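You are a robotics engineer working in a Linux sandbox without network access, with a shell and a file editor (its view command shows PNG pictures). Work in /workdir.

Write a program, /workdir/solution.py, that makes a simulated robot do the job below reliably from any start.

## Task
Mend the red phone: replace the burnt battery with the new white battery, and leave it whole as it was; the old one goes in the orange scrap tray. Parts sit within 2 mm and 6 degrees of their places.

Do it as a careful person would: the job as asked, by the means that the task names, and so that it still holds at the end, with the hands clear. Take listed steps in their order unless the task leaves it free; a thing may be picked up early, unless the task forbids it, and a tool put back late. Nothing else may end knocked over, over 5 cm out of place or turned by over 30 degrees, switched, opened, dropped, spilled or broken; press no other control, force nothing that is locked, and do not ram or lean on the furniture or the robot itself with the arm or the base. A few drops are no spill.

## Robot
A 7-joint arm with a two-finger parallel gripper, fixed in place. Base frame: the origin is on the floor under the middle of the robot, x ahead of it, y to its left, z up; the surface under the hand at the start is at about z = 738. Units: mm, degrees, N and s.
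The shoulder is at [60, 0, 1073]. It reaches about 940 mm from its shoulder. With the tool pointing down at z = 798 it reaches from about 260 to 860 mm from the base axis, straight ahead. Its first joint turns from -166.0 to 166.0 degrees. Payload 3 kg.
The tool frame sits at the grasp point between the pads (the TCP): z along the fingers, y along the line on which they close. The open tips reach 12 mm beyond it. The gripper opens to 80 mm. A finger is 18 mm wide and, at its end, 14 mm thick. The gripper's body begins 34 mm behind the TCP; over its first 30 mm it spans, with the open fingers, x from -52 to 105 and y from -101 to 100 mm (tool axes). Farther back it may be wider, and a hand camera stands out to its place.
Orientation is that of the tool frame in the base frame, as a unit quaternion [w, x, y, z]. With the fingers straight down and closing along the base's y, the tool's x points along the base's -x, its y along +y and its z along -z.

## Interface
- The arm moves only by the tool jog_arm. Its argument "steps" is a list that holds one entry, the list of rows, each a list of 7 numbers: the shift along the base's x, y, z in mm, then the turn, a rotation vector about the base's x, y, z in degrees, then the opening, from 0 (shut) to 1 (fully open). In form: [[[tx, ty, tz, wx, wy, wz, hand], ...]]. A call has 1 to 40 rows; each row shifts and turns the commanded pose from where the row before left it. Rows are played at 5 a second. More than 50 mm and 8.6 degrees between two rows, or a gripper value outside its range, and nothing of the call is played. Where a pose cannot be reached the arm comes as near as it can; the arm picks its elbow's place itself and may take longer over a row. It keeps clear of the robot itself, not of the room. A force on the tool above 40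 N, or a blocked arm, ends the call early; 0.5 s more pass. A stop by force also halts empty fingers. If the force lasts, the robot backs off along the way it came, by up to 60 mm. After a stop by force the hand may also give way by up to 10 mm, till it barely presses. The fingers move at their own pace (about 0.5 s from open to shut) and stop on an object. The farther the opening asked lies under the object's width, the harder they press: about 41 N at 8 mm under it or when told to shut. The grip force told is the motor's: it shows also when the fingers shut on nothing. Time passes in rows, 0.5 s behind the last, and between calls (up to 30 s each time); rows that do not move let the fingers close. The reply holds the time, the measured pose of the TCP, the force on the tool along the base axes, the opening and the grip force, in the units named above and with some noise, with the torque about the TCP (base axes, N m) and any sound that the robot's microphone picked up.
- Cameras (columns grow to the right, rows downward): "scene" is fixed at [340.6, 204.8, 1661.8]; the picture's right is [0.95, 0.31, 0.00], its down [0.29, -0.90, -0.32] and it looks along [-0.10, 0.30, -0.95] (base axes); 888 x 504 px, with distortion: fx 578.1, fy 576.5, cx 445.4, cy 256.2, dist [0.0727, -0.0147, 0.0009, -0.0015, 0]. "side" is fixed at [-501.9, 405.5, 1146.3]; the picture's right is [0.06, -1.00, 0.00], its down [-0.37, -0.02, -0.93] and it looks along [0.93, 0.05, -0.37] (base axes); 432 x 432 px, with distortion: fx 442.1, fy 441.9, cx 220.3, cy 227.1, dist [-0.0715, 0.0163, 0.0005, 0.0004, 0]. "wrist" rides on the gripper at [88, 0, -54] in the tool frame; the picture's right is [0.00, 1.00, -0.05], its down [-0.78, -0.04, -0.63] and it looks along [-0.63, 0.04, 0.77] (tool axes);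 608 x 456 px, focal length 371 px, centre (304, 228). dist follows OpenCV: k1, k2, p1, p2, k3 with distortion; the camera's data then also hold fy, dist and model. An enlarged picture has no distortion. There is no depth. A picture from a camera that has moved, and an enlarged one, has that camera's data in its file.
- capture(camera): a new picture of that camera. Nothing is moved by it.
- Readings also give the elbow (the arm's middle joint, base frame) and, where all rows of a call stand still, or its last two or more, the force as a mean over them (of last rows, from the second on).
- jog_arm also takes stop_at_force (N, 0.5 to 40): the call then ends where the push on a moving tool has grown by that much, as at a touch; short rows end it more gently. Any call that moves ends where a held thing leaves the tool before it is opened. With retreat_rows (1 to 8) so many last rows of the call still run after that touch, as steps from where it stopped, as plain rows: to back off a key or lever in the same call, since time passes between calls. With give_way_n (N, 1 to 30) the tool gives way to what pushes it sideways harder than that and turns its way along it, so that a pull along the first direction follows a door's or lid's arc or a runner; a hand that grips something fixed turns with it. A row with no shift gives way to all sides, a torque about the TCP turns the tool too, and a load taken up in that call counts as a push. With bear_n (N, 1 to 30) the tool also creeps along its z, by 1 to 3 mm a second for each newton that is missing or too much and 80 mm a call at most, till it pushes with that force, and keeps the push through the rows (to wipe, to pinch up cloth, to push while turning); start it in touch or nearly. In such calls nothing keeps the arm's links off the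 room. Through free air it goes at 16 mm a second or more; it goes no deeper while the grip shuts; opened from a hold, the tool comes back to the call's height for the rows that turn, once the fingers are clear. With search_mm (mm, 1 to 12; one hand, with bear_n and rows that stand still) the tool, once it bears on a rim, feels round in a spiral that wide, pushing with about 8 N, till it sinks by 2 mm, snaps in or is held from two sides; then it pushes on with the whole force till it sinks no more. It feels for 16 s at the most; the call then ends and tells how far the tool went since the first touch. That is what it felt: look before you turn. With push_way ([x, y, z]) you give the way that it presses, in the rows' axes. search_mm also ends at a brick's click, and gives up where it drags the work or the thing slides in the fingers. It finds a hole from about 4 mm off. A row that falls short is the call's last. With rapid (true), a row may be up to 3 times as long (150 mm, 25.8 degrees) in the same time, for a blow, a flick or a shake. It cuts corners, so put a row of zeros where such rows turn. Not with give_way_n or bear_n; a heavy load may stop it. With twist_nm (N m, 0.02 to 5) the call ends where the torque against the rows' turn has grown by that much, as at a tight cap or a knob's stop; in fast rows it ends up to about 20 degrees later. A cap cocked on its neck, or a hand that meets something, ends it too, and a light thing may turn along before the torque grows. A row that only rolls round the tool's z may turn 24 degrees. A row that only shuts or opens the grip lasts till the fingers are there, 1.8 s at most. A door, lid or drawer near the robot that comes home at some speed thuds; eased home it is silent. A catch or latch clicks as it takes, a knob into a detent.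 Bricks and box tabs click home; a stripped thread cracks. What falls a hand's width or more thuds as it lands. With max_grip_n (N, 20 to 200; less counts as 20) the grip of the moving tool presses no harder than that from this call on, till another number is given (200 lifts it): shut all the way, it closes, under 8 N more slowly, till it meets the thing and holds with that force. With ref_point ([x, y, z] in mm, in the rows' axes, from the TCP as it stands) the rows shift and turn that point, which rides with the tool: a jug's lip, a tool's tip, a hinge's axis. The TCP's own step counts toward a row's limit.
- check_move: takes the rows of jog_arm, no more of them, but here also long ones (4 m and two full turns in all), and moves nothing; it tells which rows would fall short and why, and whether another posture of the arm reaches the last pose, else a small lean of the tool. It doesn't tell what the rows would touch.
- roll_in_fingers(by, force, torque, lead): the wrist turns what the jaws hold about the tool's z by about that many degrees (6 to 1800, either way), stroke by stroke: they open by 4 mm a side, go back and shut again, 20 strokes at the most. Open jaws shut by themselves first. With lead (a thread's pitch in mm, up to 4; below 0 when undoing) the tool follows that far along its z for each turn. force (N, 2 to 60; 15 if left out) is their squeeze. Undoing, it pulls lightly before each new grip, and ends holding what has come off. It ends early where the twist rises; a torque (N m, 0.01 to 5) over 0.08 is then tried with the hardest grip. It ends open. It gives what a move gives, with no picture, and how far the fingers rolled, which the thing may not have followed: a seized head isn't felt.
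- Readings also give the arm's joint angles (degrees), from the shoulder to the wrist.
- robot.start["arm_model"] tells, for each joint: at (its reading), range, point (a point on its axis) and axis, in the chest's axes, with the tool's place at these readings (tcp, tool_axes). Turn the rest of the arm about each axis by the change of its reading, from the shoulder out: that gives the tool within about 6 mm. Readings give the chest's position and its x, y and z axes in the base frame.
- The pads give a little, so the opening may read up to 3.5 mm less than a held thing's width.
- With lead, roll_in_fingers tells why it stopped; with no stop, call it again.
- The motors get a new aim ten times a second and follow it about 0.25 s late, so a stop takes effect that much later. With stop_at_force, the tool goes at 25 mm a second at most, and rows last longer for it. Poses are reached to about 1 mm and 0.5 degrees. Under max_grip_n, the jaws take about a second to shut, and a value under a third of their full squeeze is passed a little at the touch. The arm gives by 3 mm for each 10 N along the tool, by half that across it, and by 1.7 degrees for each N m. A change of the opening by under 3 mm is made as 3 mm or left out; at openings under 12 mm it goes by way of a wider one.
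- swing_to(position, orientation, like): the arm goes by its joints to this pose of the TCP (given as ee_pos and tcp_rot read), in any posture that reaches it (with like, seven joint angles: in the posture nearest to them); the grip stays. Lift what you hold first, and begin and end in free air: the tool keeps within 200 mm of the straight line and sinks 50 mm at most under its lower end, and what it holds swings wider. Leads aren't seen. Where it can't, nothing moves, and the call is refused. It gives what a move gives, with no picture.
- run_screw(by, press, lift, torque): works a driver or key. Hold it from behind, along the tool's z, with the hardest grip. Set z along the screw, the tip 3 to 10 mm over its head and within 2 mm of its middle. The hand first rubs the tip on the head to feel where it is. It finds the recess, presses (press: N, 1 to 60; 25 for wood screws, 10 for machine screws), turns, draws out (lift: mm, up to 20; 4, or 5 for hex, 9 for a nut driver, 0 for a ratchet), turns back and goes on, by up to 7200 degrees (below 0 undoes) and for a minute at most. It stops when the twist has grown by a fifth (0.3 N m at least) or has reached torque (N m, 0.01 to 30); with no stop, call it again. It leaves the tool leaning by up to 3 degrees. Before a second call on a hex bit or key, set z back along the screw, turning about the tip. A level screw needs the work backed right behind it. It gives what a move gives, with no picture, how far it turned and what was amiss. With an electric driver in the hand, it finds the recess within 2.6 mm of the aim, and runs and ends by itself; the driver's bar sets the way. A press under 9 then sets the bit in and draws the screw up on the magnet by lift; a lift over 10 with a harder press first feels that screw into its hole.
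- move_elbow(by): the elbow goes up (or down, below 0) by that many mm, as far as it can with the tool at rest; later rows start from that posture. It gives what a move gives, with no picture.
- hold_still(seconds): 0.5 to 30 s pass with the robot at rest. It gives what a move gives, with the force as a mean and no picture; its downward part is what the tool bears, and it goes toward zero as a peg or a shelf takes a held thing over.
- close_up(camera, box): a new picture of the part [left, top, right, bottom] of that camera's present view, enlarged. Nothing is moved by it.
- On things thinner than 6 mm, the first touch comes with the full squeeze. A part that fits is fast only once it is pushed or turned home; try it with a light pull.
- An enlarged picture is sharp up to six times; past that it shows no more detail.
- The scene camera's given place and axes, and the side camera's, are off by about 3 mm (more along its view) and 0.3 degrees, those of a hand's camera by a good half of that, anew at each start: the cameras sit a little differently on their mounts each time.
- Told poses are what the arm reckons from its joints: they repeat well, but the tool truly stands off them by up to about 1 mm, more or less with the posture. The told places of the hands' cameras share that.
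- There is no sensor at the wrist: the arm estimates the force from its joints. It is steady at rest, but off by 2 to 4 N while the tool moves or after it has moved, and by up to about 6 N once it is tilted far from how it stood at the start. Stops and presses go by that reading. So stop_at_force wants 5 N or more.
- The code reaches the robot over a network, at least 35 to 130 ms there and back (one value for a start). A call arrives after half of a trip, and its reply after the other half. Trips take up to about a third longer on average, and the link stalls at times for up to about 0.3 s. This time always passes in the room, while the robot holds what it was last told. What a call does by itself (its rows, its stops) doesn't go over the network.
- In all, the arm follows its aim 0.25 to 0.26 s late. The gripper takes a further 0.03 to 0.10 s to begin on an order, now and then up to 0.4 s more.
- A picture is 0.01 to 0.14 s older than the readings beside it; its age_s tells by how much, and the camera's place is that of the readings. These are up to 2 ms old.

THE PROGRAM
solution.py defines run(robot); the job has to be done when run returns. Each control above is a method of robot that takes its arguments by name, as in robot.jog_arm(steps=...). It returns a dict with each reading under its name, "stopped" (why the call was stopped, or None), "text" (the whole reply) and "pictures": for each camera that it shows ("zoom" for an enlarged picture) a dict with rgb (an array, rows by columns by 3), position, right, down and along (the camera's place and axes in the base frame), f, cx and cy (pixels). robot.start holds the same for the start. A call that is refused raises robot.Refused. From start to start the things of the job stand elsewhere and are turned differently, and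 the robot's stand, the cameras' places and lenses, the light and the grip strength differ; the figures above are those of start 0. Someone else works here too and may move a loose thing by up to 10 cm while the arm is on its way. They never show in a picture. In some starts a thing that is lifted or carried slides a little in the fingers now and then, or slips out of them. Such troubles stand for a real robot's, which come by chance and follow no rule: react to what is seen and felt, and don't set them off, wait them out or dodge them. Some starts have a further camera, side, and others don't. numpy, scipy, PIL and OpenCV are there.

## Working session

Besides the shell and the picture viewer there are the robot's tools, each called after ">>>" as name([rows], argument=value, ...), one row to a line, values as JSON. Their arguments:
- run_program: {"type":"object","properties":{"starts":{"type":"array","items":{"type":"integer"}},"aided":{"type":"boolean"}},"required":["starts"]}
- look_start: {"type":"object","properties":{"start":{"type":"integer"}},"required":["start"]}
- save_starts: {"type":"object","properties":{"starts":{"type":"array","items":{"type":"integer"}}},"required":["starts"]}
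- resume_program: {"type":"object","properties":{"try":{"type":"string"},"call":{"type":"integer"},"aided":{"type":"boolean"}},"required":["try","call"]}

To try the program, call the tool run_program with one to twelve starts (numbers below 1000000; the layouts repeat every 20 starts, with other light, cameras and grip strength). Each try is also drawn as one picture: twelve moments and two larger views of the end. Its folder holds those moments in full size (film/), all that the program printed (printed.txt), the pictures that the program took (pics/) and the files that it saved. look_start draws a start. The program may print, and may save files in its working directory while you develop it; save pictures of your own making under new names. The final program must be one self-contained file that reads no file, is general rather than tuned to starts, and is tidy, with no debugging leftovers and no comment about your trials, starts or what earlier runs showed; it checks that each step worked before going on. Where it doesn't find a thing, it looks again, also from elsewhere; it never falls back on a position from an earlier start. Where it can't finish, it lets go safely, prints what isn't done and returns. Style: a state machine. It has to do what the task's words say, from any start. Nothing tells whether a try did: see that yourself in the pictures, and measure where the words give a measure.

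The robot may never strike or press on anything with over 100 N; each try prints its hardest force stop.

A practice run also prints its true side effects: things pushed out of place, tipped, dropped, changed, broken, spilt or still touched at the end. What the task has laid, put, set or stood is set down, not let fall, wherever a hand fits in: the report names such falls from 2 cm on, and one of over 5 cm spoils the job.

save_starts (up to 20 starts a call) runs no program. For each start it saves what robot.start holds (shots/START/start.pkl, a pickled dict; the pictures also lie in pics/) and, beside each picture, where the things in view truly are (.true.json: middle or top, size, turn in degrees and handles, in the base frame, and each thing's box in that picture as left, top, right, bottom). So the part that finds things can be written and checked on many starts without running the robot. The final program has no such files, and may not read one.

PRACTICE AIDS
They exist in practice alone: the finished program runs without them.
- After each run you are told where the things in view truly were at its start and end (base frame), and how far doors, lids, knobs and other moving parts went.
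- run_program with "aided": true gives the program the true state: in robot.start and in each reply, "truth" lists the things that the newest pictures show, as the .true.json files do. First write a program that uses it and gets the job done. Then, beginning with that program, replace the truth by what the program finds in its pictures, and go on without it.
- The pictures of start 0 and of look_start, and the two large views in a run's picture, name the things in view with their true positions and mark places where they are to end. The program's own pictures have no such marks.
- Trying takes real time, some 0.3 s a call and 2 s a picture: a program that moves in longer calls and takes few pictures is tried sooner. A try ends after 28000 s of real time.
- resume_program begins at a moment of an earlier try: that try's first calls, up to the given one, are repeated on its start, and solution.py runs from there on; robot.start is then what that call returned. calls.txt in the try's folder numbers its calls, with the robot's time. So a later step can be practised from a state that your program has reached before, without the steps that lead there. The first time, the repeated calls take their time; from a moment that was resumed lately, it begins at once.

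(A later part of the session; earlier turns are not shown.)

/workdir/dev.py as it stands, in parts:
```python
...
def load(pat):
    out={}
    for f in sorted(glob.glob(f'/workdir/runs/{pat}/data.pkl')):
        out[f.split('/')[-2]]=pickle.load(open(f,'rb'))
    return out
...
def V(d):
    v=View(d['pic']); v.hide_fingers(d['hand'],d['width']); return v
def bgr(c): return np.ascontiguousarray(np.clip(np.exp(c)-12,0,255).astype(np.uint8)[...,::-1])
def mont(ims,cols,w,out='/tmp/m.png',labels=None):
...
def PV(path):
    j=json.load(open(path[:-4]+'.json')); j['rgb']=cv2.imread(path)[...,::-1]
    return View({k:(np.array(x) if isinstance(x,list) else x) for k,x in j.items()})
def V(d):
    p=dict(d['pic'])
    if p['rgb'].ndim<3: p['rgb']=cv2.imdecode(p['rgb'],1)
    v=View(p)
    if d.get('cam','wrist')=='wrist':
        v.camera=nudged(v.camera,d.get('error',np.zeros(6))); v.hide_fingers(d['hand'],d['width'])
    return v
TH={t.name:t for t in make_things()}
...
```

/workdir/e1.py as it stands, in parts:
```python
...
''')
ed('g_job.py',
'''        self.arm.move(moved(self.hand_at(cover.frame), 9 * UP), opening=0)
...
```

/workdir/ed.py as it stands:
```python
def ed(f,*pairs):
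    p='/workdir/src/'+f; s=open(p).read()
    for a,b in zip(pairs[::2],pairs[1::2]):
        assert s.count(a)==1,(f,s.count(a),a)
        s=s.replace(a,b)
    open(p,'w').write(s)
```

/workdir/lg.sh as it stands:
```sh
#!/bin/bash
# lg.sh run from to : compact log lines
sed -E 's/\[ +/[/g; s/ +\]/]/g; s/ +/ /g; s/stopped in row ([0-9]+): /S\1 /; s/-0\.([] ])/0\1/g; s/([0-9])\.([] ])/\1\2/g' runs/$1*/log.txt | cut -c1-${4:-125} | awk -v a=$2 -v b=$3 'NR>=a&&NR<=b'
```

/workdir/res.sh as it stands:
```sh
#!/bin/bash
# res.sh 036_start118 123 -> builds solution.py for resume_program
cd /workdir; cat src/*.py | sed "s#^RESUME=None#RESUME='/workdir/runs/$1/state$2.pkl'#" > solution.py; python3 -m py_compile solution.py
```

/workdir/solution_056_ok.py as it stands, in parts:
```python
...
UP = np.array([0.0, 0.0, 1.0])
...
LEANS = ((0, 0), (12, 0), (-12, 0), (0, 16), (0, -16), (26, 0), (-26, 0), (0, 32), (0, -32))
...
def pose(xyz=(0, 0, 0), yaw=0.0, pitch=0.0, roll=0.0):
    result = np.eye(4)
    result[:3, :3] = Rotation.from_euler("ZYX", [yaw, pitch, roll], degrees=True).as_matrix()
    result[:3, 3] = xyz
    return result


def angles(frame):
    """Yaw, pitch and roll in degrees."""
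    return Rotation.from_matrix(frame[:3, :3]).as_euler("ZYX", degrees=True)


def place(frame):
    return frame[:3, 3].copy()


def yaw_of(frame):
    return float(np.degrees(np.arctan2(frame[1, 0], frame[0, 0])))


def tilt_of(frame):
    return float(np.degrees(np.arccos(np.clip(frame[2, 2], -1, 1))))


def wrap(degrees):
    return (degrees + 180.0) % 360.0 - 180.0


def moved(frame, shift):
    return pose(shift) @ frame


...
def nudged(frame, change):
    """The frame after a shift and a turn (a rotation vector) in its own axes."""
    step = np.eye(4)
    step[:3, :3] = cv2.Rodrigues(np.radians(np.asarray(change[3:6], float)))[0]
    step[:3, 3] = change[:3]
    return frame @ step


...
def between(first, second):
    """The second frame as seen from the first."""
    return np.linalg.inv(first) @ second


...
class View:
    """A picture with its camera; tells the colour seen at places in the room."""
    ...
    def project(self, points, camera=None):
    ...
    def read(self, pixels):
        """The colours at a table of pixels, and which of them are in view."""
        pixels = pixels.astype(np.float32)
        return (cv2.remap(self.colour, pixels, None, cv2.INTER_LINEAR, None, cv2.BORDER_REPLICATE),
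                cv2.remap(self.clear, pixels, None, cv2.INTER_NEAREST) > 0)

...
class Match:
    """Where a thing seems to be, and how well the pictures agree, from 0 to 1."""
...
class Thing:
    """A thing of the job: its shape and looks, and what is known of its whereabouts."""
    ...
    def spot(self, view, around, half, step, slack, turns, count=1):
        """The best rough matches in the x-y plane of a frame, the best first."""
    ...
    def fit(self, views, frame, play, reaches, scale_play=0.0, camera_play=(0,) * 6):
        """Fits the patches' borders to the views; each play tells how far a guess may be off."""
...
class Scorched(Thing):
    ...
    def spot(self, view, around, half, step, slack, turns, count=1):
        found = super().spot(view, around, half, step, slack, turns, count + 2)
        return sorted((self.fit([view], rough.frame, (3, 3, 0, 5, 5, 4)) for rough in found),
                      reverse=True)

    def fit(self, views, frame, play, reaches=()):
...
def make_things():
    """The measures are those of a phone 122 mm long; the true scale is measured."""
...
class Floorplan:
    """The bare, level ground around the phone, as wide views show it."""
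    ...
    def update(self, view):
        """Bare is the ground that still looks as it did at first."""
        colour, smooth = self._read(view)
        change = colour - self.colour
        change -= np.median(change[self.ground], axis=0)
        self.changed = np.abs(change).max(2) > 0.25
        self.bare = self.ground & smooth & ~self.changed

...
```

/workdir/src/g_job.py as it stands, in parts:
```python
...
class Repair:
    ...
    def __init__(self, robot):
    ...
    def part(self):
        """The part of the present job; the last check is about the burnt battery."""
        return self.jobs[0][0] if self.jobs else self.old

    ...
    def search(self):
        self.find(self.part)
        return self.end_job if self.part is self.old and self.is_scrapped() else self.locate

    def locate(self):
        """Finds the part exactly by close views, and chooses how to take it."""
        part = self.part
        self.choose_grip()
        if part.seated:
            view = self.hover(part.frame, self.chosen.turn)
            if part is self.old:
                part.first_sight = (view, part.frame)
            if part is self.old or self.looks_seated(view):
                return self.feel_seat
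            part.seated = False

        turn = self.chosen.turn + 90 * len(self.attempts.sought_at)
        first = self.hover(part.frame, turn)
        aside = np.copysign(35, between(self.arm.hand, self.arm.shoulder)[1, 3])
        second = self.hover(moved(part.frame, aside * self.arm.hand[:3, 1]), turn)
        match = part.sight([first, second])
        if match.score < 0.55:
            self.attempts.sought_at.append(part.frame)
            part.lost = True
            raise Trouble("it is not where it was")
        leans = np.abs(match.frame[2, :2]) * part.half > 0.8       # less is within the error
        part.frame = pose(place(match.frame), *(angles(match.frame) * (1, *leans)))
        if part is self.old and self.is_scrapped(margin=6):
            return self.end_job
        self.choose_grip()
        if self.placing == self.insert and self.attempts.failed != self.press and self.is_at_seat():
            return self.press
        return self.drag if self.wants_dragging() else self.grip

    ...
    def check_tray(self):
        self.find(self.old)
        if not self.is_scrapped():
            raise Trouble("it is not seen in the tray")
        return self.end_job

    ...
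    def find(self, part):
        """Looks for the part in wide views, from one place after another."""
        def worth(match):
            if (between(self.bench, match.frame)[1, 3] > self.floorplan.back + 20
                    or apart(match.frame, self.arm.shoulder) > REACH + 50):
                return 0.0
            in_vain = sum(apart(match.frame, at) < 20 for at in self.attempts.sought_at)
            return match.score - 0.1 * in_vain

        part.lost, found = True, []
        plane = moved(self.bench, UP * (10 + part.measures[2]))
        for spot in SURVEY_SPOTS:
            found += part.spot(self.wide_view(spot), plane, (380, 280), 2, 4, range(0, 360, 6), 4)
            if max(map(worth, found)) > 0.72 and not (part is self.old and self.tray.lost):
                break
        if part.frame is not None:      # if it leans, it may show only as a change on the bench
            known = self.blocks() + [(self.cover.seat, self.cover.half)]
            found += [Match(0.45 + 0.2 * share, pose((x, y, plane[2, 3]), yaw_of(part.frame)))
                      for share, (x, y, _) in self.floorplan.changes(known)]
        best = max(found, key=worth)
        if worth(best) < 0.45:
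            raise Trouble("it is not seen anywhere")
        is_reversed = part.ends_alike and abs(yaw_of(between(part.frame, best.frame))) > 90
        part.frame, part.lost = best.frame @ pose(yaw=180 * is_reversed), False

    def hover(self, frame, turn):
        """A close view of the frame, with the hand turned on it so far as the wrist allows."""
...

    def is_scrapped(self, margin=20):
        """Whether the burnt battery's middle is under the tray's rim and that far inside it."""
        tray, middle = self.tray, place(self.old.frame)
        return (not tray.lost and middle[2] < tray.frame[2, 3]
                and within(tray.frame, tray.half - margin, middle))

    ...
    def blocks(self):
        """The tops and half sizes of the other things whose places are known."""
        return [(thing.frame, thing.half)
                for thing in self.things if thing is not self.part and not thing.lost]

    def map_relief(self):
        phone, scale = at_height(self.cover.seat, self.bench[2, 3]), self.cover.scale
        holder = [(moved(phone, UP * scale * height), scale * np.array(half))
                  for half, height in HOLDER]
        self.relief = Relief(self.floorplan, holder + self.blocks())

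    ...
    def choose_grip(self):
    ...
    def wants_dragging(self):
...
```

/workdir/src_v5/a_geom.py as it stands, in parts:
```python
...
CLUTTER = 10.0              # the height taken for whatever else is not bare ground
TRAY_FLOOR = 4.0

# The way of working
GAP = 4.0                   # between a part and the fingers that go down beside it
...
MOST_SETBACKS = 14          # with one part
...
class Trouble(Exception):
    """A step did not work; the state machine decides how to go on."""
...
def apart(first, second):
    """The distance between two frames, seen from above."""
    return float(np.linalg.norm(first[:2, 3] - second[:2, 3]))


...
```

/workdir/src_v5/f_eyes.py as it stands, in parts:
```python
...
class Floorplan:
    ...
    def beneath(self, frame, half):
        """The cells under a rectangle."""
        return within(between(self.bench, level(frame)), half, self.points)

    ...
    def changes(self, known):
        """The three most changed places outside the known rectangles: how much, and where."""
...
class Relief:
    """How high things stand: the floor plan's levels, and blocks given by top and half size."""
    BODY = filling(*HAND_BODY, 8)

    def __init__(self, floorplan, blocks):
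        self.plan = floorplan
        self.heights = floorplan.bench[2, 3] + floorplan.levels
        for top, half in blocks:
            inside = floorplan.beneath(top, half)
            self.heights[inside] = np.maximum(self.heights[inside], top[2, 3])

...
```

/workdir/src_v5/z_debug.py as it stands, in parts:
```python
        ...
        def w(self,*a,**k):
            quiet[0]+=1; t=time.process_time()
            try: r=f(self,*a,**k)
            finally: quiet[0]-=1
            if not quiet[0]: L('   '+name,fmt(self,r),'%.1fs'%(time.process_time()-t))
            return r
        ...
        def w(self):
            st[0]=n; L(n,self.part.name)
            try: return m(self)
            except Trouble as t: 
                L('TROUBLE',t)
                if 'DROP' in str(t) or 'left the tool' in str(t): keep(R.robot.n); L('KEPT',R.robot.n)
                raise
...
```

```bash
cd /workdir && cat > /tmp/a.py <<'EOF'
from dev import *
import re
rows=[]
for r in ('035','038','044','046','055','058'):
    for f in sorted(glob.glob(f'/workdir/runs/{r}*/data.pkl')):
        D=pickle.load(open(f,'rb')); first=None
        L=open(f[:-8]+'log.txt').read().split('\n'); est={}
        for a,b in zip(L,L[1:]):
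            m=re.match(r' +(\d+) PIC',a)
            if m and 'check_hold' in b:
                est[int(m.group(1))]=np.array(re.findall(r'-?\d+\.\d*(?:e[-+]\d+)?',b)[:6],float)
        for d in D:
            if d['held'] is None: first=None; continue
            if first is None: first=d['held']; lean=tilt_of(d['things'][d['part']][0])
            t=d['truth'].get(d['part'])
            if not t or d['n'] not in est: continue
            s=d['things'][d['part']][2]
            c=between(d['hand'],pose(np.array(t['centre'],float)+(0,0,TH[d['part']].size[2]*s/2),t['yaw']))
            e=est[d['n']]; w=lambda a:wrap(2*a)/2
            rows.append((f.split('/')[-2],d['n'],d['part'],d['state'],lean,place(first)-place(c),e[:3]-place(c),w(yaw_of(first)-yaw_of(c)),w(e[3]-yaw_of(c)),t['tilt']))
for p in TH:
    R=[r for r in rows if r[2]==p and r[4]<3 and r[9]<3]
    if not R: continue
    A=np.array([[r[5][0],r[6][0],r[5][1],r[6][1],r[7],r[8]] for r in R])
    print(p,len(R),'x first/est, y first/est, yaw first/est  rms',np.round(np.sqrt((A**2).mean(0)),2).tolist(),'max',np.abs(A).max(0))
for r in rows:
    if abs(r[5][0])>1.7 or abs(r[6][0])>1.7: print(r[0],r[1],r[2][:9],r[3],'lean %.0f'%r[4],r[5],r[6],'tilt',r[9])
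EOF
python3 -c "exec(open('/tmp/a.py').read())"
```

```text
red back cover 227 x first/est, y first/est, yaw first/est  rms [0.65, 0.57, 0.53, 0.46, 0.43, 0.45] max [2.8 1.7 1.8 1.3 1.3 1.3]
black inner cover 228 x first/est, y first/est, yaw first/est  rms [1.29, 1.27, 0.5, 0.41, 0.41, 0.46] max [12.9 11.7  2.1  1.2  1.1  1.5]
orange ribbon link 239 x first/est, y first/est, yaw first/est  rms [0.63, 0.74, 0.59, 0.55, 0.4, 0.41] max [2.3 4.9 2.  2.1 1.1 1.2]
burnt battery 108 x first/est, y first/est, yaw first/est  rms [0.63, 0.67, 0.54, 0.5, 0.4, 0.41] max [1.7 1.6 1.4 1.1 1.1 1. ]
white battery 114 x first/est, y first/est, yaw first/est  rms [0.71, 0.66, 0.61, 0.5, 0.4, 0.43] max [1.9 3.  1.7 1.5 1.  1. ]
035_start101 57 black inn lift lean 0 [ 1.9 -0.3  1.8] [ 1.5 -0.3  1.1] tilt 0
035_start101 60 black inn park lean 0 [ 1.9 -0.2  2. ] [ 1.  -0.4  1.6] tilt 0
035_start107 150 white bat lift lean 4 [-2.   0.1 -0.2] [-0.5 -0.1 -0.5] tilt 0
035_start107 153 white bat insert lean 4 [-1.8 -0.   0.1] [-0.1 -0.2 -0.3] tilt 0
035_start110 244 black inn insert lean 0 [-1.6 -1.   0. ] [-1.8 -0.4  0.4] tilt 0
038_start125 58 black inn lift lean 0 [-1.   0.1  0.5] [-2.5 -0.   1.2] tilt 0
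038_start125 185 orange ri park lean 0 [-2.3 -1.2  6.5] [-1.7 -0.3 -0.2] tilt 1
038_start125 277 red back  insert lean 0 [-1.3  0.1  1.9] [-1.7 -0.3  0.3] tilt 0
038_start131 203 orange ri lift lean 16 [ 1.9  0.4 -1. ] [ 1.  -0.  -0.7] tilt 16
038_start135 261 black inn lift lean 0 [11.2 -0.1  0.5] [10.4  0.7  1.2] tilt 0
038_start135 263 black inn insert lean 0 [12.9 -0.3  1.1] [11.7  0.   2.1] tilt 0
044_start1 124 burnt bat lift lean 0 [-1.7 -0.3 -1.1] [-0.5 -0.4 -1.3] tilt 0
044_start1 193 orange ri insert lean 0 [ 1.8  0.7 -0.5] [ 1.4 -0.   0.1] tilt 1
044_start1 227 black inn insert lean 0 [-1.8 -0.6 -0.2] [-2.1 -0.4  0. ] tilt 0
044_start147 204 orange ri insert lean 0 [ 1.7  0.4 -0.1] [0.6 0.3 0. ] tilt 0
046_start164 220 burnt bat lift lean 44 [ 0.9 -0.1 -1.1] [ 2.1 -0.5 -0.8] tilt 49
046_start164 272 white bat lift lean 0 [-1.9 -0.2 -0.9] [-1.2 -1.  -0.9] tilt 0
046_start164 396 orange ri insert lean 0 [-0.9 -0.  -1.6] [-1.7 -0.1 -0.2] tilt 0
046_start164 428 black inn lift lean 0 [-1.2 -0.5  0.2] [-2.  -0.8  0.3] tilt 0
046_start164 511 red back  lift lean 20 [-1.7  0.3  0.5] [-2.2 -0.3  0.8] tilt 19
046_start165 55 red back  lift lean 6 [ 3.8  1.4 -0.4] [0.2 0.8 0.1] tilt 5
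046_start165 60 red back  park lean 6 [ 3.7 -0.1  1.1] [-0.2 -0.8 -0.2] tilt 2
046_start167 98 black inn lift lean 17 [-1.2 -1.1  0.1] [-1.7 -0.9  0.7] tilt 17
046_start168 241 white bat park lean 0 [0.2 0.4 0.3] [ 3.  -1.5 -3.3] tilt 0
046_start170 287 orange ri lift lean 0 [ 0.8  0.3 -0.1] [ 1.7  0.1 -0.4] tilt 0
046_start171 53 red back  lift lean 2 [ 2.8  0.5 -0.7] [ 0.3  0.3 -0.1] tilt 0
046_start171 58 red back  park lean 2 [ 2.4 -0.1 -0.6] [ 0.4 -0.1  0.5] tilt 0
046_start171 150 orange ri park lean 23 [2.  0.  0.3] [-0.3 -0.3  0.7] tilt 3
055_start172 168 orange ri lift lean 0 [-0.4 -0.   0.1] [ 2.5 -0.2 -1. ] tilt 0
055_start172 173 orange ri insert lean 0 [-0.4 -0.  -0.8] [ 4.9  0.2 -3.2] tilt 1
055_start172 249 orange ri insert lean 0 [-1.   0.  -0.3] [ 3.1  0.2 -2.3] tilt 0
055_start174 182 orange ri lift lean 0 [ 1.8 -0.1 -0.3] [ 0.8 -0.2  0.3] tilt 1
055_start180 63 black inn lift lean 0 [-1.1 -0.   0.6] [-1.9 -0.3  1.2] tilt 0
055_start180 68 black inn park lean 0 [-0.9 -0.6  0.7] [-1.7 -0.8  1.1] tilt 1
055_start181 150 white bat lift lean 0 [1.8 0.8 0.5] [1.3 0.7 0.7] tilt 0
```

```bash
cd /workdir && cat > /tmp/a.py <<'EOF'
from dev import *
D=pickle.load(open('runs/058_start197/data.pkl','rb'))
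fs=[d for d in D if d['part']=='burnt battery' and d['state']=='locate'][0]
h=[d for d in D if d['part']=='burnt battery' and d['state']=='lift'][0]
first=[d for d in D if d['state']=='begin_job'][0]
names=dict(zip('cover inner link old new tray'.split(),TH))
th={k:dict(frame=h['things'][n][0],seat=h['things'][n][1],scale=h['things'][n][2],stand=None,seated=False,lost=k=='new') for k,n in names.items()}
start=pickle.load(open('shots/197/start.pkl','rb'))
S=dict(start=start,th=th,fs=(vars(V(fs)),fs['things']['burnt battery'][0]),jobs=[('old','scrap'),('new','insert'),('link','insert'),('inner','insert'),('cover','insert')],bench=h['bench'],held=h['held'],error=h['error'],aim=None,opening=0,first=vars(V(first)))
pickle.dump(S,open('runs/057_start197/state114.pkl','wb'))
o=TH['burnt battery']; o.scale=th['old']['scale']; o.first_sight=(V(fs),S['fs'][1])
plane=moved(h['bench'],UP*15)
for n in (146,149,152,155,164,169,425,436,451,461):
    v=PV(f'runs/057_start197/pics/{n}_wrist.png'); v.camera=nudged(v.camera,h['error'])
    r=Thing.spot(o,v,plane,(380,280),2,4,range(0,360,6),6)
    near=lambda m:np.hypot(*(place(m.frame)[:2]-(360,388)))<20
    f=[o.fit([v],m.frame,(3,3,0,5,5,4)) for m in r]
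    print(n,[('*' if near(m) else '')+'%.2f>%.2f'%(m.score,g.score) for m,g in zip(r,f)],[angles(g.frame) for m,g in zip(r,f) if near(m)])
    t=time.time(); b=max(o.fit([v],pose((360,388,plane[2,3]),-25,p,q),(3,3,0,5,5,4)) for p,q in LEANS); print('    best %.2f'%b.score,place(b.frame),angles(b.frame),round(time.time()-t,1))
EOF
python3 -c "exec(open('/tmp/a.py').read())"
```

```text
146 ['0.62>0.28', '0.63>0.29', '0.62>0.29', '0.62>0.28', '0.63>0.27', '0.62>0.27'] []
    best 0.94 [365.2 386.1 750.7] [-25.2  19.8  11.9] 0.9
149 ['0.65>0.00', '0.62>0.25', '0.65>0.27', '0.61>0.26', '0.65>0.18', '0.60>0.22'] []
    best 0.93 [370.6 382.2 746. ] [-25.   19.9  12. ] 1.2
152 ['0.65>0.32', '0.63>0.28', '0.63>0.27', '*0.66>0.94', '0.63>0.22', '0.64>0.29'] [array([-26. ,  17.9,  10.6])]
    best 0.94 [363.4 387.8 751.3] [-25.8  18.7  10.7] 0.8
155 ['0.67>0.31', '0.63>0.28', '0.63>0.29', '0.60>0.24', '0.62>0.27', '0.63>0.28'] []
    best 0.94 [366.7 387.5 750.6] [-25.3  19.7  12.1] 0.9
164 ['0.63>0.29', '0.63>0.27', '0.61>0.29', '0.62>0.27', '0.63>0.33', '0.61>0.28'] []
    best 0.95 [365.3 386.  750.7] [-25.2  19.7  11.9] 0.9
169 ['0.65>0.32', '0.66>0.27', '*0.67>0.94', '0.63>0.27', '0.63>0.25', '0.63>0.27'] [array([-26. ,  17.5,  10.7])]
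    best 0.95 [363.  387.8 752.2] [-25.5  17.6  13.9] 0.8
425 ['0.62>0.28', '0.63>0.29', '0.63>0.27', '0.62>0.28', '0.62>0.28', '0.63>0.28'] []
    best 0.94 [365.7 385.8 750.6] [-25.3  19.5  12.2] 1.0
436 ['0.63>0.29', '0.63>0.26', '0.61>0.29', '0.61>0.29', '0.63>0.27', '0.58>0.21'] []
    best 0.94 [365.4 386.2 750.7] [-25.2  19.7  11.9] 1.0
451 ['0.63>0.28', '0.63>0.29', '0.61>0.28', '0.62>0.28', '0.62>0.26', '0.63>0.29'] []
    best 0.94 [365.8 385.9 750.6] [-25.2  19.6  11.8] 1.0
461 ['0.66>0.33', '*0.67>0.94', '0.64>0.28', '0.63>0.20', '0.64>0.25', '0.63>0.27'] [array([-26. ,  17.8,  10.6])]
    best 0.94 [362.9 387.5 752.2] [-25.5  17.6  13.8] 0.8
```

```bash
cd /workdir && cat > /tmp/a.py <<'EOF'
from dev import *
C=[]
S=pickle.load(open('runs/057_start197/state114.pkl','rb'))
def mk(d): v=View.__new__(View); vars(v).update(d); return v
for n in (146,149,155,436):
    v=PV(f'runs/057_start197/pics/{n}_wrist.png'); v.camera=nudged(v.camera,S['error'])
    C.append((f'197/{n}',vars(v),S['fs'],S['th']['old']['scale'],S['bench'],(360,388),30))
for f in sorted(glob.glob('runs/0[345]*/data.pkl')):
    if f<'runs/035': continue
    try: D=pickle.load(open(f,'rb'))
    except Exception: continue
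    fs=[d for d in D if d['part']=='burnt battery' and d['state']=='locate']
    ss=[d for d in D if d['part']=='burnt battery' and d['state']=='search' and 'burnt battery' in d['truth'] and d['truth']['burnt battery']['tilt']>10]
    if not fs or not ss or fs[0]['n']>ss[0]['n']: continue
    for d in ss[:3]:
        t=d['truth']['burnt battery']
        C.append((f[5:17]+f"/{d['n']}",vars(V(d)),(vars(V(fs[0])),fs[0]['things']['burnt battery'][0]),d['things']['burnt battery'][2],d['bench'],t['centre'][:2],t['tilt']))
pickle.dump(C,open('/tmp/C.pkl','wb')); print([(c[0],c[-1]) for c in C])
EOF
python3 -c "exec(open('/tmp/a.py').read())"
cat > /tmp/b.py <<'EOF'
from dev import *
C=pickle.load(open('/tmp/C.pkl','rb')); o=TH['burnt battery']
def mk(d): v=View.__new__(View); vars(v).update(d); return v
ims=[]
for name,v,fs,s,bench,xy,tilt in C:
    v=mk(v); o.scale=s; o.first_sight=(mk(fs[0]),fs[1]); plane=moved(bench,UP*15); t=time.time()
    r=Thing.spot(o,v,plane,(380,280),2,4,range(0,360,6),30); t=time.time()-t
    k=[i for i,m in enumerate(r) if np.hypot(*(place(m.frame)[:2]-xy))<16]
    print(name,tilt,'top %.2f 6th %.2f'%(r[0].score,r[5].score),[(i,'%.2f>%.2f'%(r[i].score,o.fit([v],r[i].frame,(3,3,0,5,5,4)).score)) for i in k],'%.1fs'%t)
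    i=bgr(v.colour)
    for m in r[:8]: cv2.circle(i,tuple(int(x) for x in v.project(place(m.frame))),6,(0,255,255),2)
    ims.append(i)
mont(ims[::4][:6],3,480)
EOF
python3 -c "exec(open('/tmp/b.py').read())"
```

```text
[('197/146', 30), ('197/149', 30), ('197/155', 30), ('197/436', 30), ('035_start104/106', 25), ('035_start104/137', 14), ('035_start104/139', 14), ('036_start119/246', 38), ('036_start119/248', 38), ('036_start119/250', 38), ('040_start136/193', 16), ('040_start136/195', 16), ('040_start136/198', 16), ('040_start141/227', 29), ('040_start141/229', 29), ('040_start141/231', 29), ('040_start143/176', 24), ('040_start143/178', 24), ('040_start143/180', 24), ('046_start164/184', 90), ('046_start164/186', 90), ('046_start164/188', 90), ('046_start165/194', 28), ('046_start165/196', 28), ('046_start165/198', 28), ('046_start170/199', 39), ('046_start170/201', 39), ('046_start170/203', 39)]
197/146 30 top 0.62 6th 0.62 [] 3.1s
197/149 30 top 0.65 6th 0.60 [] 2.8s
197/155 30 top 0.67 6th 0.63 [] 2.8s
197/436 30 top 0.63 6th 0.58 [] 2.8s
035_start104/106 25 top 0.90 6th 0.64 [(0, '0.90>0.93')] 2.8s
035_start104/137 14 top 0.64 6th 0.63 [(3, '0.72>0.91')] 2.9s
035_start104/139 14 top 0.65 6th 0.62 [] 2.7s
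036_start119/246 38 top 0.71 6th 0.67 [] 3.0s
036_start119/248 38 top 0.68 6th 0.65 [] 2.9s
036_start119/250 38 top 0.67 6th 0.68 [] 2.9s
040_start136/193 16 top 0.65 6th 0.62 [] 2.8s
040_start136/195 16 top 0.65 6th 0.63 [] 2.9s
040_start136/198 16 top 0.73 6th 0.64 [(0, '0.73>0.85')] 2.9s
040_start141/227 29 top 0.74 6th 0.63 [(0, '0.74>0.61')] 2.9s
040_start141/229 29 top 0.65 6th 0.66 [(1, '0.68>0.50')] 2.8s
040_start141/231 29 top 0.65 6th 0.64 [(13, '0.67>0.41')] 2.9s
040_start143/176 24 top 0.69 6th 0.65 [] 2.8s
040_start143/178 24 top 0.69 6th 0.66 [] 2.8s
040_start143/180 24 top 0.82 6th 0.66 [(0, '0.82>0.90')] 2.8s
046_start164/184 90 top 0.64 6th 0.66 [] 2.7s
046_start164/186 90 top 0.65 6th 0.63 [] 2.8s
046_start164/188 90 top 0.65 6th 0.63 [] 2.7s
046_start165/194 28 top 0.69 6th 0.63 [] 2.8s
046_start165/196 28 top 0.69 6th 0.65 [] 2.7s
046_start165/198 28 top 0.76 6th 0.67 [(0, '0.76>0.88')] 2.7s
046_start170/199 39 top 0.72 6th 0.68 [] 2.7s
046_start170/201 39 top 0.73 6th 0.67 [] 2.7s
046_start170/203 39 top 0.67 6th 0.67 [] 2.7s
```

View /tmp/m.png

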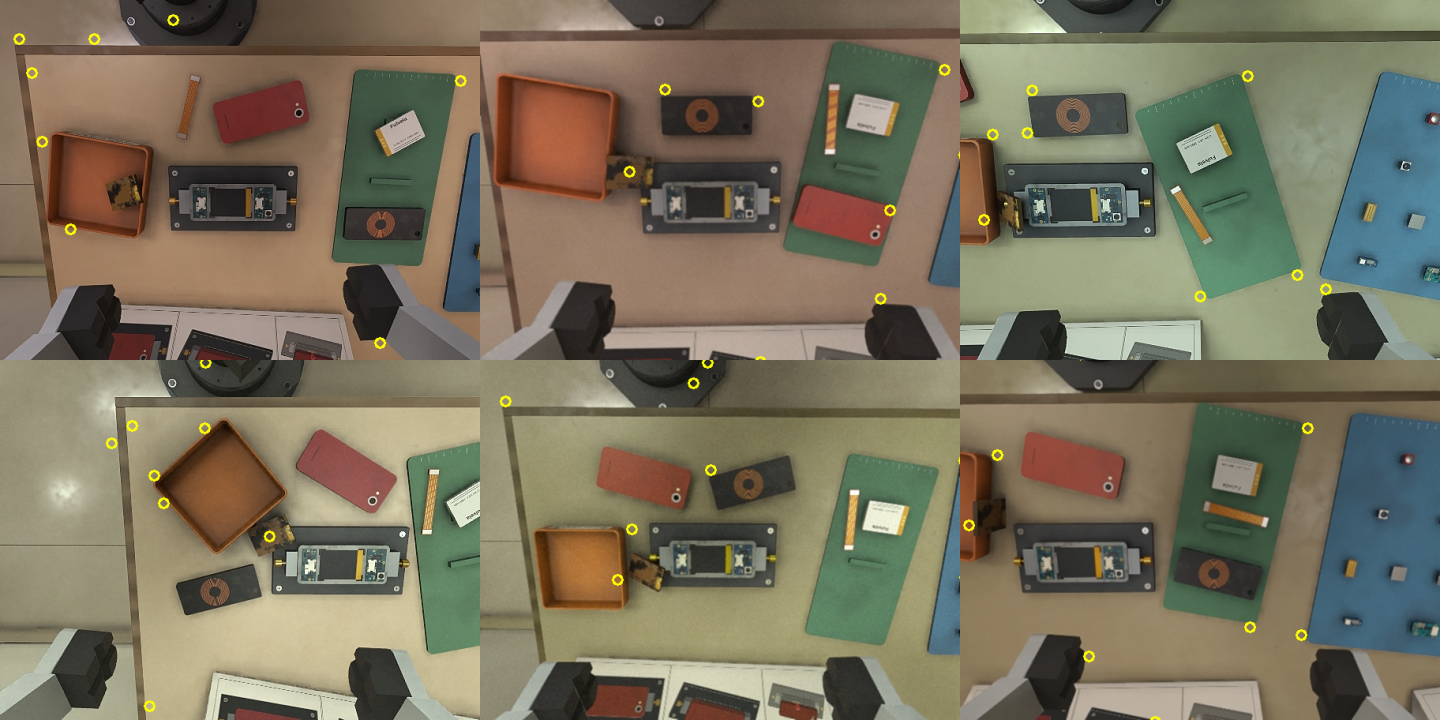

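```bash
cd /workdir && cat > /tmp/e.py <<'EOF'
from ed import ed
ed('a_geom.py', "TRAY_FLOOR = 4.0\n", "TRAY_FLOOR = 4.0\nTRAY_WALL = 6.0\n")
ed('f_eyes.py', '''    """How high things stand: the floor plan's levels, and blocks given by top and half size."""''',
 '''    """How high things stand: the floor plan's levels, the tray, and blocks (top, half size)."""''',
"""    def __init__(self, floorplan, blocks):
        self.plan = floorplan
        self.heights = floorplan.bench[2, 3] + floorplan.levels
""", """    def __init__(self, floorplan, tray, blocks):
        self.plan, levels = floorplan, floorplan.levels.copy()
        if not tray.lost:
            levels[floorplan.beneath(tray.frame, tray.half)] = tray.size[2]
            levels[floorplan.beneath(tray.frame, tray.half - TRAY_WALL)] = TRAY_FLOOR
        self.heights = floorplan.bench[2, 3] + levels
""")
ed('g_job.py', """        self.find(self.part)
        return self.end_job if self.part is self.old and self.is_scrapped() else self.locate
""", """        is_done = self.find(self.part) and self.part is self.old and self.is_scrapped()
        return self.end_job if is_done else self.locate
""", """        if part is self.old and self.is_scrapped(margin=6):
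            return self.end_job
        self.choose_grip()
""", """        self.choose_grip()
        if part is self.old and self.is_scrapped(margin=TRAY_WALL):
            can_take_it = part.setbacks < MOST_SETBACKS / 2 and not self.wants_dragging()
            return self.grip if tilt_of(part.frame) > 10 and can_take_it else self.end_job
""", """        self.find(self.old)
        if not self.is_scrapped():
            raise Trouble("it is not seen in the tray")
""", """        if not (self.find(self.old) and self.is_scrapped()):
            raise Trouble("it is not seen in the tray's middle")
""", '''        """Looks for the part in wide views, from one place after another."""''',
'''        """Looks for the part in one wide view after another; tells whether it showed clearly."""''',
"""            found += [Match(0.45 + 0.2 * share, pose((x, y, plane[2, 3]), yaw_of(part.frame)))
                      for share, (x, y, _) in self.floorplan.changes(known)]
""", """            for share, (x, y, _) in self.floorplan.changes(known):
                guess = pose((x, y, plane[2, 3]), yaw_of(part.frame))
                is_near = apart(guess, part.frame) < 120
                found.append(Match(0.45 + share * (0.25 if is_near else 0.15), guess))
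""", """        part.frame, part.lost = best.frame @ pose(yaw=180 * is_reversed), False
""", """        part.frame, part.lost = best.frame @ pose(yaw=180 * is_reversed), False
        return best.score > 0.72
""", '''    def is_scrapped(self, margin=20):
        """Whether the burnt battery's middle is under the tray's rim and that far inside it."""
''', '''    def is_scrapped(self, margin=42):
        """Whether the burnt battery's middle is under the tray's rim and that far inside it.

        With the usual margin, it can't be leaning on a wall.
        """
''', '''        """The tops and half sizes of the other things whose places are known."""
        return [(thing.frame, thing.half)
                for thing in self.things if thing is not self.part and not thing.lost]
''', '''        """The tops and half sizes of the other parts whose places are known."""
        return [(thing.frame, thing.half) for thing in self.things
                if thing not in (self.part, self.tray) and not thing.lost]
''', "Relief(self.floorplan, holder + self.blocks())", "Relief(self.floorplan, self.tray, holder + self.blocks())")
EOF
python3 -c "exec(open('/tmp/e.py').read())"; ./res.sh 057_start197 114
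```

```text
(no output)
```

>>> resume_program(try="057_start197", call=114, aided=true)

```text
start 197: the program ran to its end; ended at 290 s after 33 calls; force stops 0; side effects: none; picture: runs/060_start197/film.png
truly, at the start (base frame, mm): white battery middle [43.0, 597.0, 750.0], turned 164.0 degrees; red back cover middle [264.0, 503.0, 765.0], turned -46.0 degrees; scrap top [376.0, 357.0, 741.0], turned -56.0 degrees; orange scrap tray middle [376.0, 357.0, 751.0], turned -56.0 degrees
truly, at the end (base frame, mm): white battery middle [43.0, 597.0, 750.0], turned 164.0 degrees; orange ribbon link middle [215.0, 372.0, 738.0], turned 29.0 degrees; black inner cover middle [139.0, 683.0, 744.0], turned -46.0 degrees; red back cover middle [152.0, 447.0, 742.0], turned -31.0 degrees; burnt battery middle [373.0, 358.0, 743.0], turned -10.0 degrees; scrap top [376.0, 362.0, 741.0], turned -56.0 degrees; orange scrap tray middle [376.0, 362.0, 751.0], turned -56.0 degrees; green parts mat middle [85.0, 636.0, 742.0], turned -48.0 degrees; leaflet middle [483.0, 663.0, 865.0], turned -48.0 degrees
left 5
```

```bash
cd /workdir && ./lg.sh 060_start197 1 80 135
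```

```text
recover burnt battery
 1 209.5 [176.9 -9.2 22.4][-148.9 -0.2 -0.1] F [-1.8 -1.1 -2.5] w 0.0 23.6 J24,28,-97 
begin_job burnt battery
search burnt battery
 2 210.6 [176.5 -9.2 31.6][-148.9 -0.2 -0.1] F [0.7 -1.6 -1.3] w 0.0 23.2 J22,29,-98 
 3 215.2 [-7.5 -53.8 284.9][92.6 21.1 -2.1] F [-0.2 0.1 -1.9] w 79.9 0.1 J6,34,22 
 4 PIC 0 T[149.5 -11.8 0.9][20.9 0 0] tilt 24 
 spot_tray [182.7 -20.8 -4.1][80.2 0 0] s 0.99 lost False T[182.9 -21.9 -5.1][-10.1 0 0] tilt 0 0.2s
 spot battery [0.62, 0.63] [228 46 -19.1][-48 0 0] 3.1s
 fit battery 0.29 [227.2 45.9 -19.1][-47.8 2.4 1.9] s 1.000 0.1s
 fit battery 0.00 [-230 230 -19.1][-30 0 0] s 1.000 0.0s
 fit battery 0.30 [258.1 -80.1 -19.1][59.4 -2.5 8.8] s 1.000 0.2s
 fit battery 0.29 [-289.9 -161.2 -19.1][53.2 1 0.5] s 1.000 0.1s
 fit battery 0.27 [257.9 -168.1 -19.1][54 0.1 5] s 1.000 0.0s
 fit battery 0.28 [282.9 -51.6 -19.1][-127.4 -2.8 -6.5] s 1.000 0.1s
 5 220.8 [-147.5 -54 284.3][92.6 21.1 -2.1] F [0.2 -0.9 -2] w 79.9 0.1 J21,38,39 
 6 PIC 1 T[149.5 -11.8 0.9][20.9 0 0] tilt 24 
 spot battery [0.63, 0.61] [96 -70 -19.1][54 0 0] 2.8s
 fit battery 0.27 [96.4 -68.6 -19.1][53.5 -6.2 -1.8] s 1.000 0.1s
 fit battery 0.00 [-66 -260 -19.1][-120 0 0] s 1.000 0.0s
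 fit battery 0.28 [-294.3 -161.8 -19.1][53.6 0 0.8] s 1.000 0.1s
 fit battery 0.00 [-370 230 -19.1][-30 0 0] s 1.000 0.0s
 fit battery 0.21 [-15.7 -232.1 -19.1][143.1 0.3 5.4] s 1.000 0.1s
 fit battery 0.23 [-81.4 -229.9 -19.1][9.8 -5.2 -5.3] s 1.000 0.1s
 7 225.8 SWING [132.7 -53.8 285.2][92.9 21.1 -2] F [0.9 -0.1 -1.7] w 79.9 0.1 J-2,9,7 
 8 226.9 [132.6 -53.9 284][92.4 21.2 -2.1] F [1 -0.5 -1.5] w 79.9 0.1 J-2,9,7 
 9 PIC 2 T[149.5 -11.8 0.9][20.9 0 0] tilt 24 
 spot battery [0.63, 0.63] [232 44 -19.1][-48 0 0] 2.8s
 fit battery 0.32 [236.6 42.7 -19.1][-48.9 1.6 -1.1] s 1.000 0.1s
 fit battery 0.20 [207.5 261.8 -19.1][54.1 0.7 0.1] s 1.000 0.1s
 fit battery 0.27 [288 -147.2 -19.1][-127.3 -1.3 -3.8] s 1.000 0.1s
 fit battery 0.27 [274 -208.4 -19.1][144 1.9 -3.1] s 1.000 0.1s
 fit battery 0.29 [287.4 -3.1 -19.1][-127.2 -4.2 -7] s 1.000 0.1s
 fit battery 0.94 [151.7 -9.6 -19.1][19.6 17.3 10.4] s 1.000 0.1s
locate burnt battery
 10 233.9 [151.3 -9.4 20.6][19.4 0.1 0.1] F [0.3 -1.7 -1] w 79.9 0.0 J21,1,79 
 11 PIC 3 T[149.5 -11.8 0.9][20.9 0 0] tilt 24 
 12 235.4 [163.3 -42.9 20.4][19.5 0.1 0.1] F [0.2 -0.7 -1.5] w 79.9 0.0 J17,1,78 
 13 PIC 4 T[149.5 -11.8 0.9][20.9 0 0] tilt 24 
 sight battery 0.94 [150.9 -10.6 -13.2][20.7 21.3 12] s 1.000 17.2s
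 wants_dragging False [159.5 -7.4 -16.7][20.7 10.7 6] open 47.6 slant 2.0 depth 5.8 cost 232 0.0s
grip burnt battery
 14 254.3 [160.5 -7.2 20.3][20.4 10.9 6.3] F [-0.5 -1 -3.1] w 47.9 0.0 J22,17,55 
 15 256.8 [160.5 -7.4 -11.3][20.4 10.9 6.3] F [1 -1.7 -0.6] w 47.9 0.1 J27,17,54 
 16 257.9 [160.5 -7.4 -11.1][20.4 10.9 6.3] F [1 -1.7 -0.7] w 47.9 0.1 J27,17,54 
 17 262.1 [157.8 -7.1 -22.8][20.4 10.9 6.3] F [-1.2 -1.2 0.1] w 47.9 0.0 J29,17,54 
 18 263.4 [157.8 -7.1 -22.8][20.4 10.9 6.3] F [-1.2 -1.3 0.1] w 38.9 17.0 J29,17,54 
 19 264.4 [157.8 -7.1 -22.8][20.4 10.9 6.3] F [-1.2 -1.2 0] w 38.9 29.3 J29,17,54 
lift burnt battery
 20 267.7 [158 -7.3 -7.1][20.4 10.9 6.3] F [0.8 -0.3 -1.8] w 38.9 29.5 J26,17,55 
 21 PIC 5 T[149.5 -11.8 16.9][20.9 0 0] tilt 24 
 check_hold [-10 0.4 8.3][-0.7 10.2 5.5] False 1.0s
 22 270.2 [157.6 -7.4 19.5][20.4 10.9 6.3] F [0.6 -1.4 -1.9] w 38.9 29.0 J22,17,56 
scrap burnt battery
 23 272.6 [176.1 -26.8 16.5][35.9 -9.8 -5.6] F [-0.5 0.3 -1.7] w 38.9 29.1 J20,-11,82 
 24 PIC 6 T[166.1 -33.4 22.9][33.9 0 0] tilt 0 
 check_hold [-9.7 0.6 8.2][-0.7 10.2 5.6] False 1.0s
 spot_tray [181.8 -23 -4.1][79.5 0 0] s 0.98 lost False T[182.9 -21.9 -5.1][-10.1 0 0] tilt 0 0.1s
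 25 275.0 [191.4 -17.4 16.4][36 -4.8 -2.8] F [-0.5 -0.6 -1] w 38.5 28.8 J20,-4,69 
 26 280.0 [191.3 -17 -28.1][36 -4.8 -2.5] F [0.8 -1.1 0.8] w 38.5 29.2 J28,-5,70 S22 touch; the commanded pose now l 
 27 281.1 [191.1 -17 -28.5][36 -4.7 -2.4] F [0.2 -2.4 4.7] w 38.5 28.9 J28,-5,70 
 lay burnt battery -1.0 0.0s
 28 282.3 [190.9 -17.5 -27.9][36 -5.1 -2.7] F [-0.1 -0.7 1.7] w 38.5 29.5 J28,-6,71 
 29 283.4 [190.9 -17.2 -28][35.9 -5.2 -2.5] F [-0.1 -0.2 3.6] w 47.5 0.2 J28,-6,71 
 30 285.0 [190.9 -17.9 -14][36 -5.1 -2.7] F [-1.2 -1.3 0] w 47.5 0.1 J25,-6,71 
check_tray burnt battery
 31 286.7 [191.1 -17.9 32][36 -5.2 -2.7] F [-0.3 -1.4 -1.3] w 47.5 0.1 J18,-5,69 
 32 289.9 [-7.9 -53.9 284.8][92.4 21.3 -1.9] F [2.4 -0.3 -3.4] w 79.6 0.0 J5,15,21 
 33 PIC 7 T[180 -23.3 -26.1][35.9 0 0] tilt 0 
 spot_tray [179.6 -17 -4.1][80.2 0 0] s 0.99 lost False T[179.3 -18.4 -5.1][-10.1 0 0] tilt 0 0.2s
 spot battery [0.85, 0.64] [178 -24 -19.1][36 0 0] 2.7s
 fit battery 0.96 [178.8 -23.9 -19.1][35.9 1.8 0.3] s 1.000 0.1s
 fit battery 0.30 [233.9 45.8 -19.1][-42.7 -0.4 3.9] s 1.000 0.1s
 fit battery 0.28 [144.3 63.9 -19.1][-48 0.1 -0.1] s 1.000 0.1s
 fit battery 0.23 [88.9 -250.8 -19.1][-116.7 -0.9 -6.5] s 1.000 0.1s
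 fit battery 0.30 [269.5 -208.7 -19.1][147.5 0.9 -6.2] s 1.000 0.1s
 fit battery 0.28 [258.3 -78.5 -19.1][50.1 6.8 4.7] s 1.000 0.1s
RESUMED JOB DONE
```

```bash
cd /workdir && cat > /tmp/a.py <<'EOF'
from dev import *
S=pickle.load(open('runs/057_start197/state114.pkl','rb'))
def mk(d): v=View.__new__(View); vars(v).update(d); return v
F=Floorplan(mk(S['first']),S['bench']); T=dict(zip('cover inner link old new tray'.split(),make_things()))
for k,d in S['th'].items(): vars(T[k]).update(d)
for n,known in ((146,[(T[k].frame,T[k].half) for k in ('cover','inner','link')]),(436,[])):
    v=PV(f'runs/057_start197/pics/{n}_wrist.png'); v.camera=nudged(v.camera,S['error']); F.update(v)
    print(n,[(round(s,2),p[:2]) for s,p in F.changes(known+[(T['cover'].seat,T['cover'].half)])],'true (360,388)')
EOF
python3 -c "exec(open('/tmp/a.py').read())"; ./res.sh 040_start141 223
```

```text
146 [(np.float64(0.93), array([369.8, 388.4])), (np.float64(0.29), array([314.3, 503.8])), (np.float64(0.29), array([268.3, 551.2]))] true (360,388)
436 [(np.float64(0.93), array([369.8, 388.4])), (np.float64(0.92), array([ 42.1, 601.3])), (np.float64(0.21), array([504.5, 458.4]))] true (360,388)
```

>>> resume_program(try="040_start141", call=223, aided=true)

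```text
start 141: the program ran to its end; ended at 461 s after 11 calls; force stops 0; side effects: none; picture: runs/061_start141/film.png
truly, at the start (base frame, mm): white battery middle [55.0, 666.0, 752.0], turned -36.0 degrees; red back cover middle [245.0, 630.0, 767.0], turned -38.0 degrees; scrap top [389.0, 516.0, 742.0], turned -39.0 degrees; green parts mat middle [78.0, 724.0, 744.0], turned -26.0 degrees; red buzzer motor middle [-147.0, 781.0, 751.0], turned -39.0 degrees
truly, at the end (base frame, mm): white battery middle [55.0, 666.0, 752.0], turned -36.0 degrees; orange ribbon link middle [88.0, 636.0, 744.0], turned 52.0 degrees; black inner cover middle [330.0, 396.0, 742.0], turned -128.0 degrees; red back cover middle [248.0, 477.0, 744.0], turned -68.0 degrees; burnt battery middle [412.0, 521.0, 745.0], turned 7.0 degrees; scrap top [389.0, 516.0, 743.0], turned -39.0 degrees; orange scrap tray middle [389.0, 516.0, 754.0], turned -39.0 degrees; leaflet middle [463.0, 856.0, 863.0], turned -42.0 degrees; green parts mat middle [78.0, 724.0, 744.0], turned -26.0 degrees
left 5
```

```bash
cd /workdir && ./lg.sh 061_start141 1 80 135 | grep -v "fit battery 0.[0-4]"; cat src/[a-y]*.py > solution.py; awk 'length>100' solution.py; python3 -c "import solution"; rm -rf src_v6; cp -r src src_v6; diff -r src_v5 src | head -120
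```

```text
recover burnt battery
 1 442.7 [198.5 16.1 -30.3][-134.8 0.2 -0.1] F [-1.3 -0.7 1.1] w 39.7 31.6 J45,19,-115 S32 touch; the commanded pose now l 
 2 444.3 [198.5 16.2 -30.3][-134.8 0.2 -0.1] F [-1.1 -1.1 0.6] w 48.6 0.0 J45,19,-115 
 3 445.6 [197.9 16.6 -19.3][-134.8 0.2 -0.1] F [-0.7 -0.8 0.9] w 48.6 0.0 J43,20,-115 
 4 447.2 [198 16 11.7][-134.8 0.2 -0.1] F [-2 0.1 0.7] w 48.6 0.1 J40,21,-116 
begin_job burnt battery
 5 448.6 [198 16 31.7][-134.8 0.2 -0.1] F [-1.4 -0.6 1.4] w 48.6 0.1 J37,22,-117 
 6 453.6 [-18.1 -47.9 281.4][92.4 20.5 0.5] F [-2 0 -1.2] w 79.7 0.0 J27,12,22 
 7 PIC 0 T[199.1 17.2 -26.1][45.2 0 0] tilt 0 
 spot_tray [183.3 1.8 -5.1][-0.1 0 0] s 1.01 lost False T[184.2 -0.9 -3.1][-0.8 0 0] tilt 0 0.2s
locate burnt battery
 8 459.0 [198.7 16.4 13.3][-134.5 -0.1 0] F [-0.8 -1.6 1.1] w 79.7 0.1 J40,22,-117 
 9 PIC 1 T[199.1 17.2 -26.1][45.2 0 0] tilt 0 
 10 460.5 [223.5 -8.2 13.3][-134.5 -0.1 -0.1] F [0.1 -0.6 1.5] w 79.7 0.1 J36,22,-118 
 11 PIC 2 T[199.1 17.2 -26.1][45.2 0 0] tilt 0 
 sight battery 0.94 [199 16.6 -26.3][45.4 0 -0.3] s 1.000 0.6s
 wants_dragging False [199 16.6 -26.3][-134.6 0 0] open 48.8 slant 0.0 depth 4.8 cost 91 0.0s
RESUMED JOB DONE
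diff -r src_v5/a_geom.py src/a_geom.py
45a46
> TRAY_WALL = 6.0
diff -r src_v5/f_eyes.py src/f_eyes.py
136c136
<     """How high things stand: the floor plan's levels, and blocks given by top and half size."""
---
>     """How high things stand: the floor plan's levels, the tray, and blocks (top, half size)."""
139,141c139,144
<     def __init__(self, floorplan, blocks):
<         self.plan = floorplan
<         self.heights = floorplan.bench[2, 3] + floorplan.levels
---
>     def __init__(self, floorplan, tray, blocks):
>         self.plan, levels = floorplan, floorplan.levels.copy()
>         if not tray.lost:
>             levels[floorplan.beneath(tray.frame, tray.half)] = tray.size[2]
>             levels[floorplan.beneath(tray.frame, tray.half - TRAY_WALL)] = TRAY_FLOOR
>         self.heights = floorplan.bench[2, 3] + levels
diff -r src_v5/g_job.py src/g_job.py
142,143c142,143
<         self.find(self.part)
<         return self.end_job if self.part is self.old and self.is_scrapped() else self.locate
---
>         is_done = self.find(self.part) and self.part is self.old and self.is_scrapped()
>         return self.end_job if is_done else self.locate
168,169d167
<         if part is self.old and self.is_scrapped(margin=6):
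<             return self.end_job
170a169,171
>         if part is self.old and self.is_scrapped(margin=TRAY_WALL):
>             can_take_it = part.setbacks < MOST_SETBACKS / 2 and not self.wants_dragging()
>             return self.grip if tilt_of(part.frame) > 10 and can_take_it else self.end_job
273,275c274,275
<         self.find(self.old)
<         if not self.is_scrapped():
<             raise Trouble("it is not seen in the tray")
---
>         if not (self.find(self.old) and self.is_scrapped()):
>             raise Trouble("it is not seen in the tray's middle")
411c411
<         """Looks for the part in wide views, from one place after another."""
---
>         """Looks for the part in one wide view after another; tells whether it showed clearly."""
427,428c427,430
<             found += [Match(0.45 + 0.2 * share, pose((x, y, plane[2, 3]), yaw_of(part.frame)))
<                       for share, (x, y, _) in self.floorplan.changes(known)]
---
>             for share, (x, y, _) in self.floorplan.changes(known):
>                 guess = pose((x, y, plane[2, 3]), yaw_of(part.frame))
>                 is_near = apart(guess, part.frame) < 120
>                 found.append(Match(0.45 + share * (0.25 if is_near else 0.15), guess))
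433a436
>         return best.score > 0.72
442,443c445,449
<     def is_scrapped(self, margin=20):
<         """Whether the burnt battery's middle is under the tray's rim and that far inside it."""
---
>     def is_scrapped(self, margin=42):
>         """Whether the burnt battery's middle is under the tray's rim and that far inside it.
> 
>         With the usual margin, it can't be leaning on a wall.
>         """
462,464c468,470
<         """The tops and half sizes of the other things whose places are known."""
<         return [(thing.frame, thing.half)
<                 for thing in self.things if thing is not self.part and not thing.lost]
---
>         """The tops and half sizes of the other parts whose places are known."""
>         return [(thing.frame, thing.half) for thing in self.things
>                 if thing not in (self.part, self.tray) and not thing.lost]
470c476
<         self.relief = Relief(self.floorplan, holder + self.blocks())
---
>         self.relief = Relief(self.floorplan, self.tray, holder + self.blocks())
```

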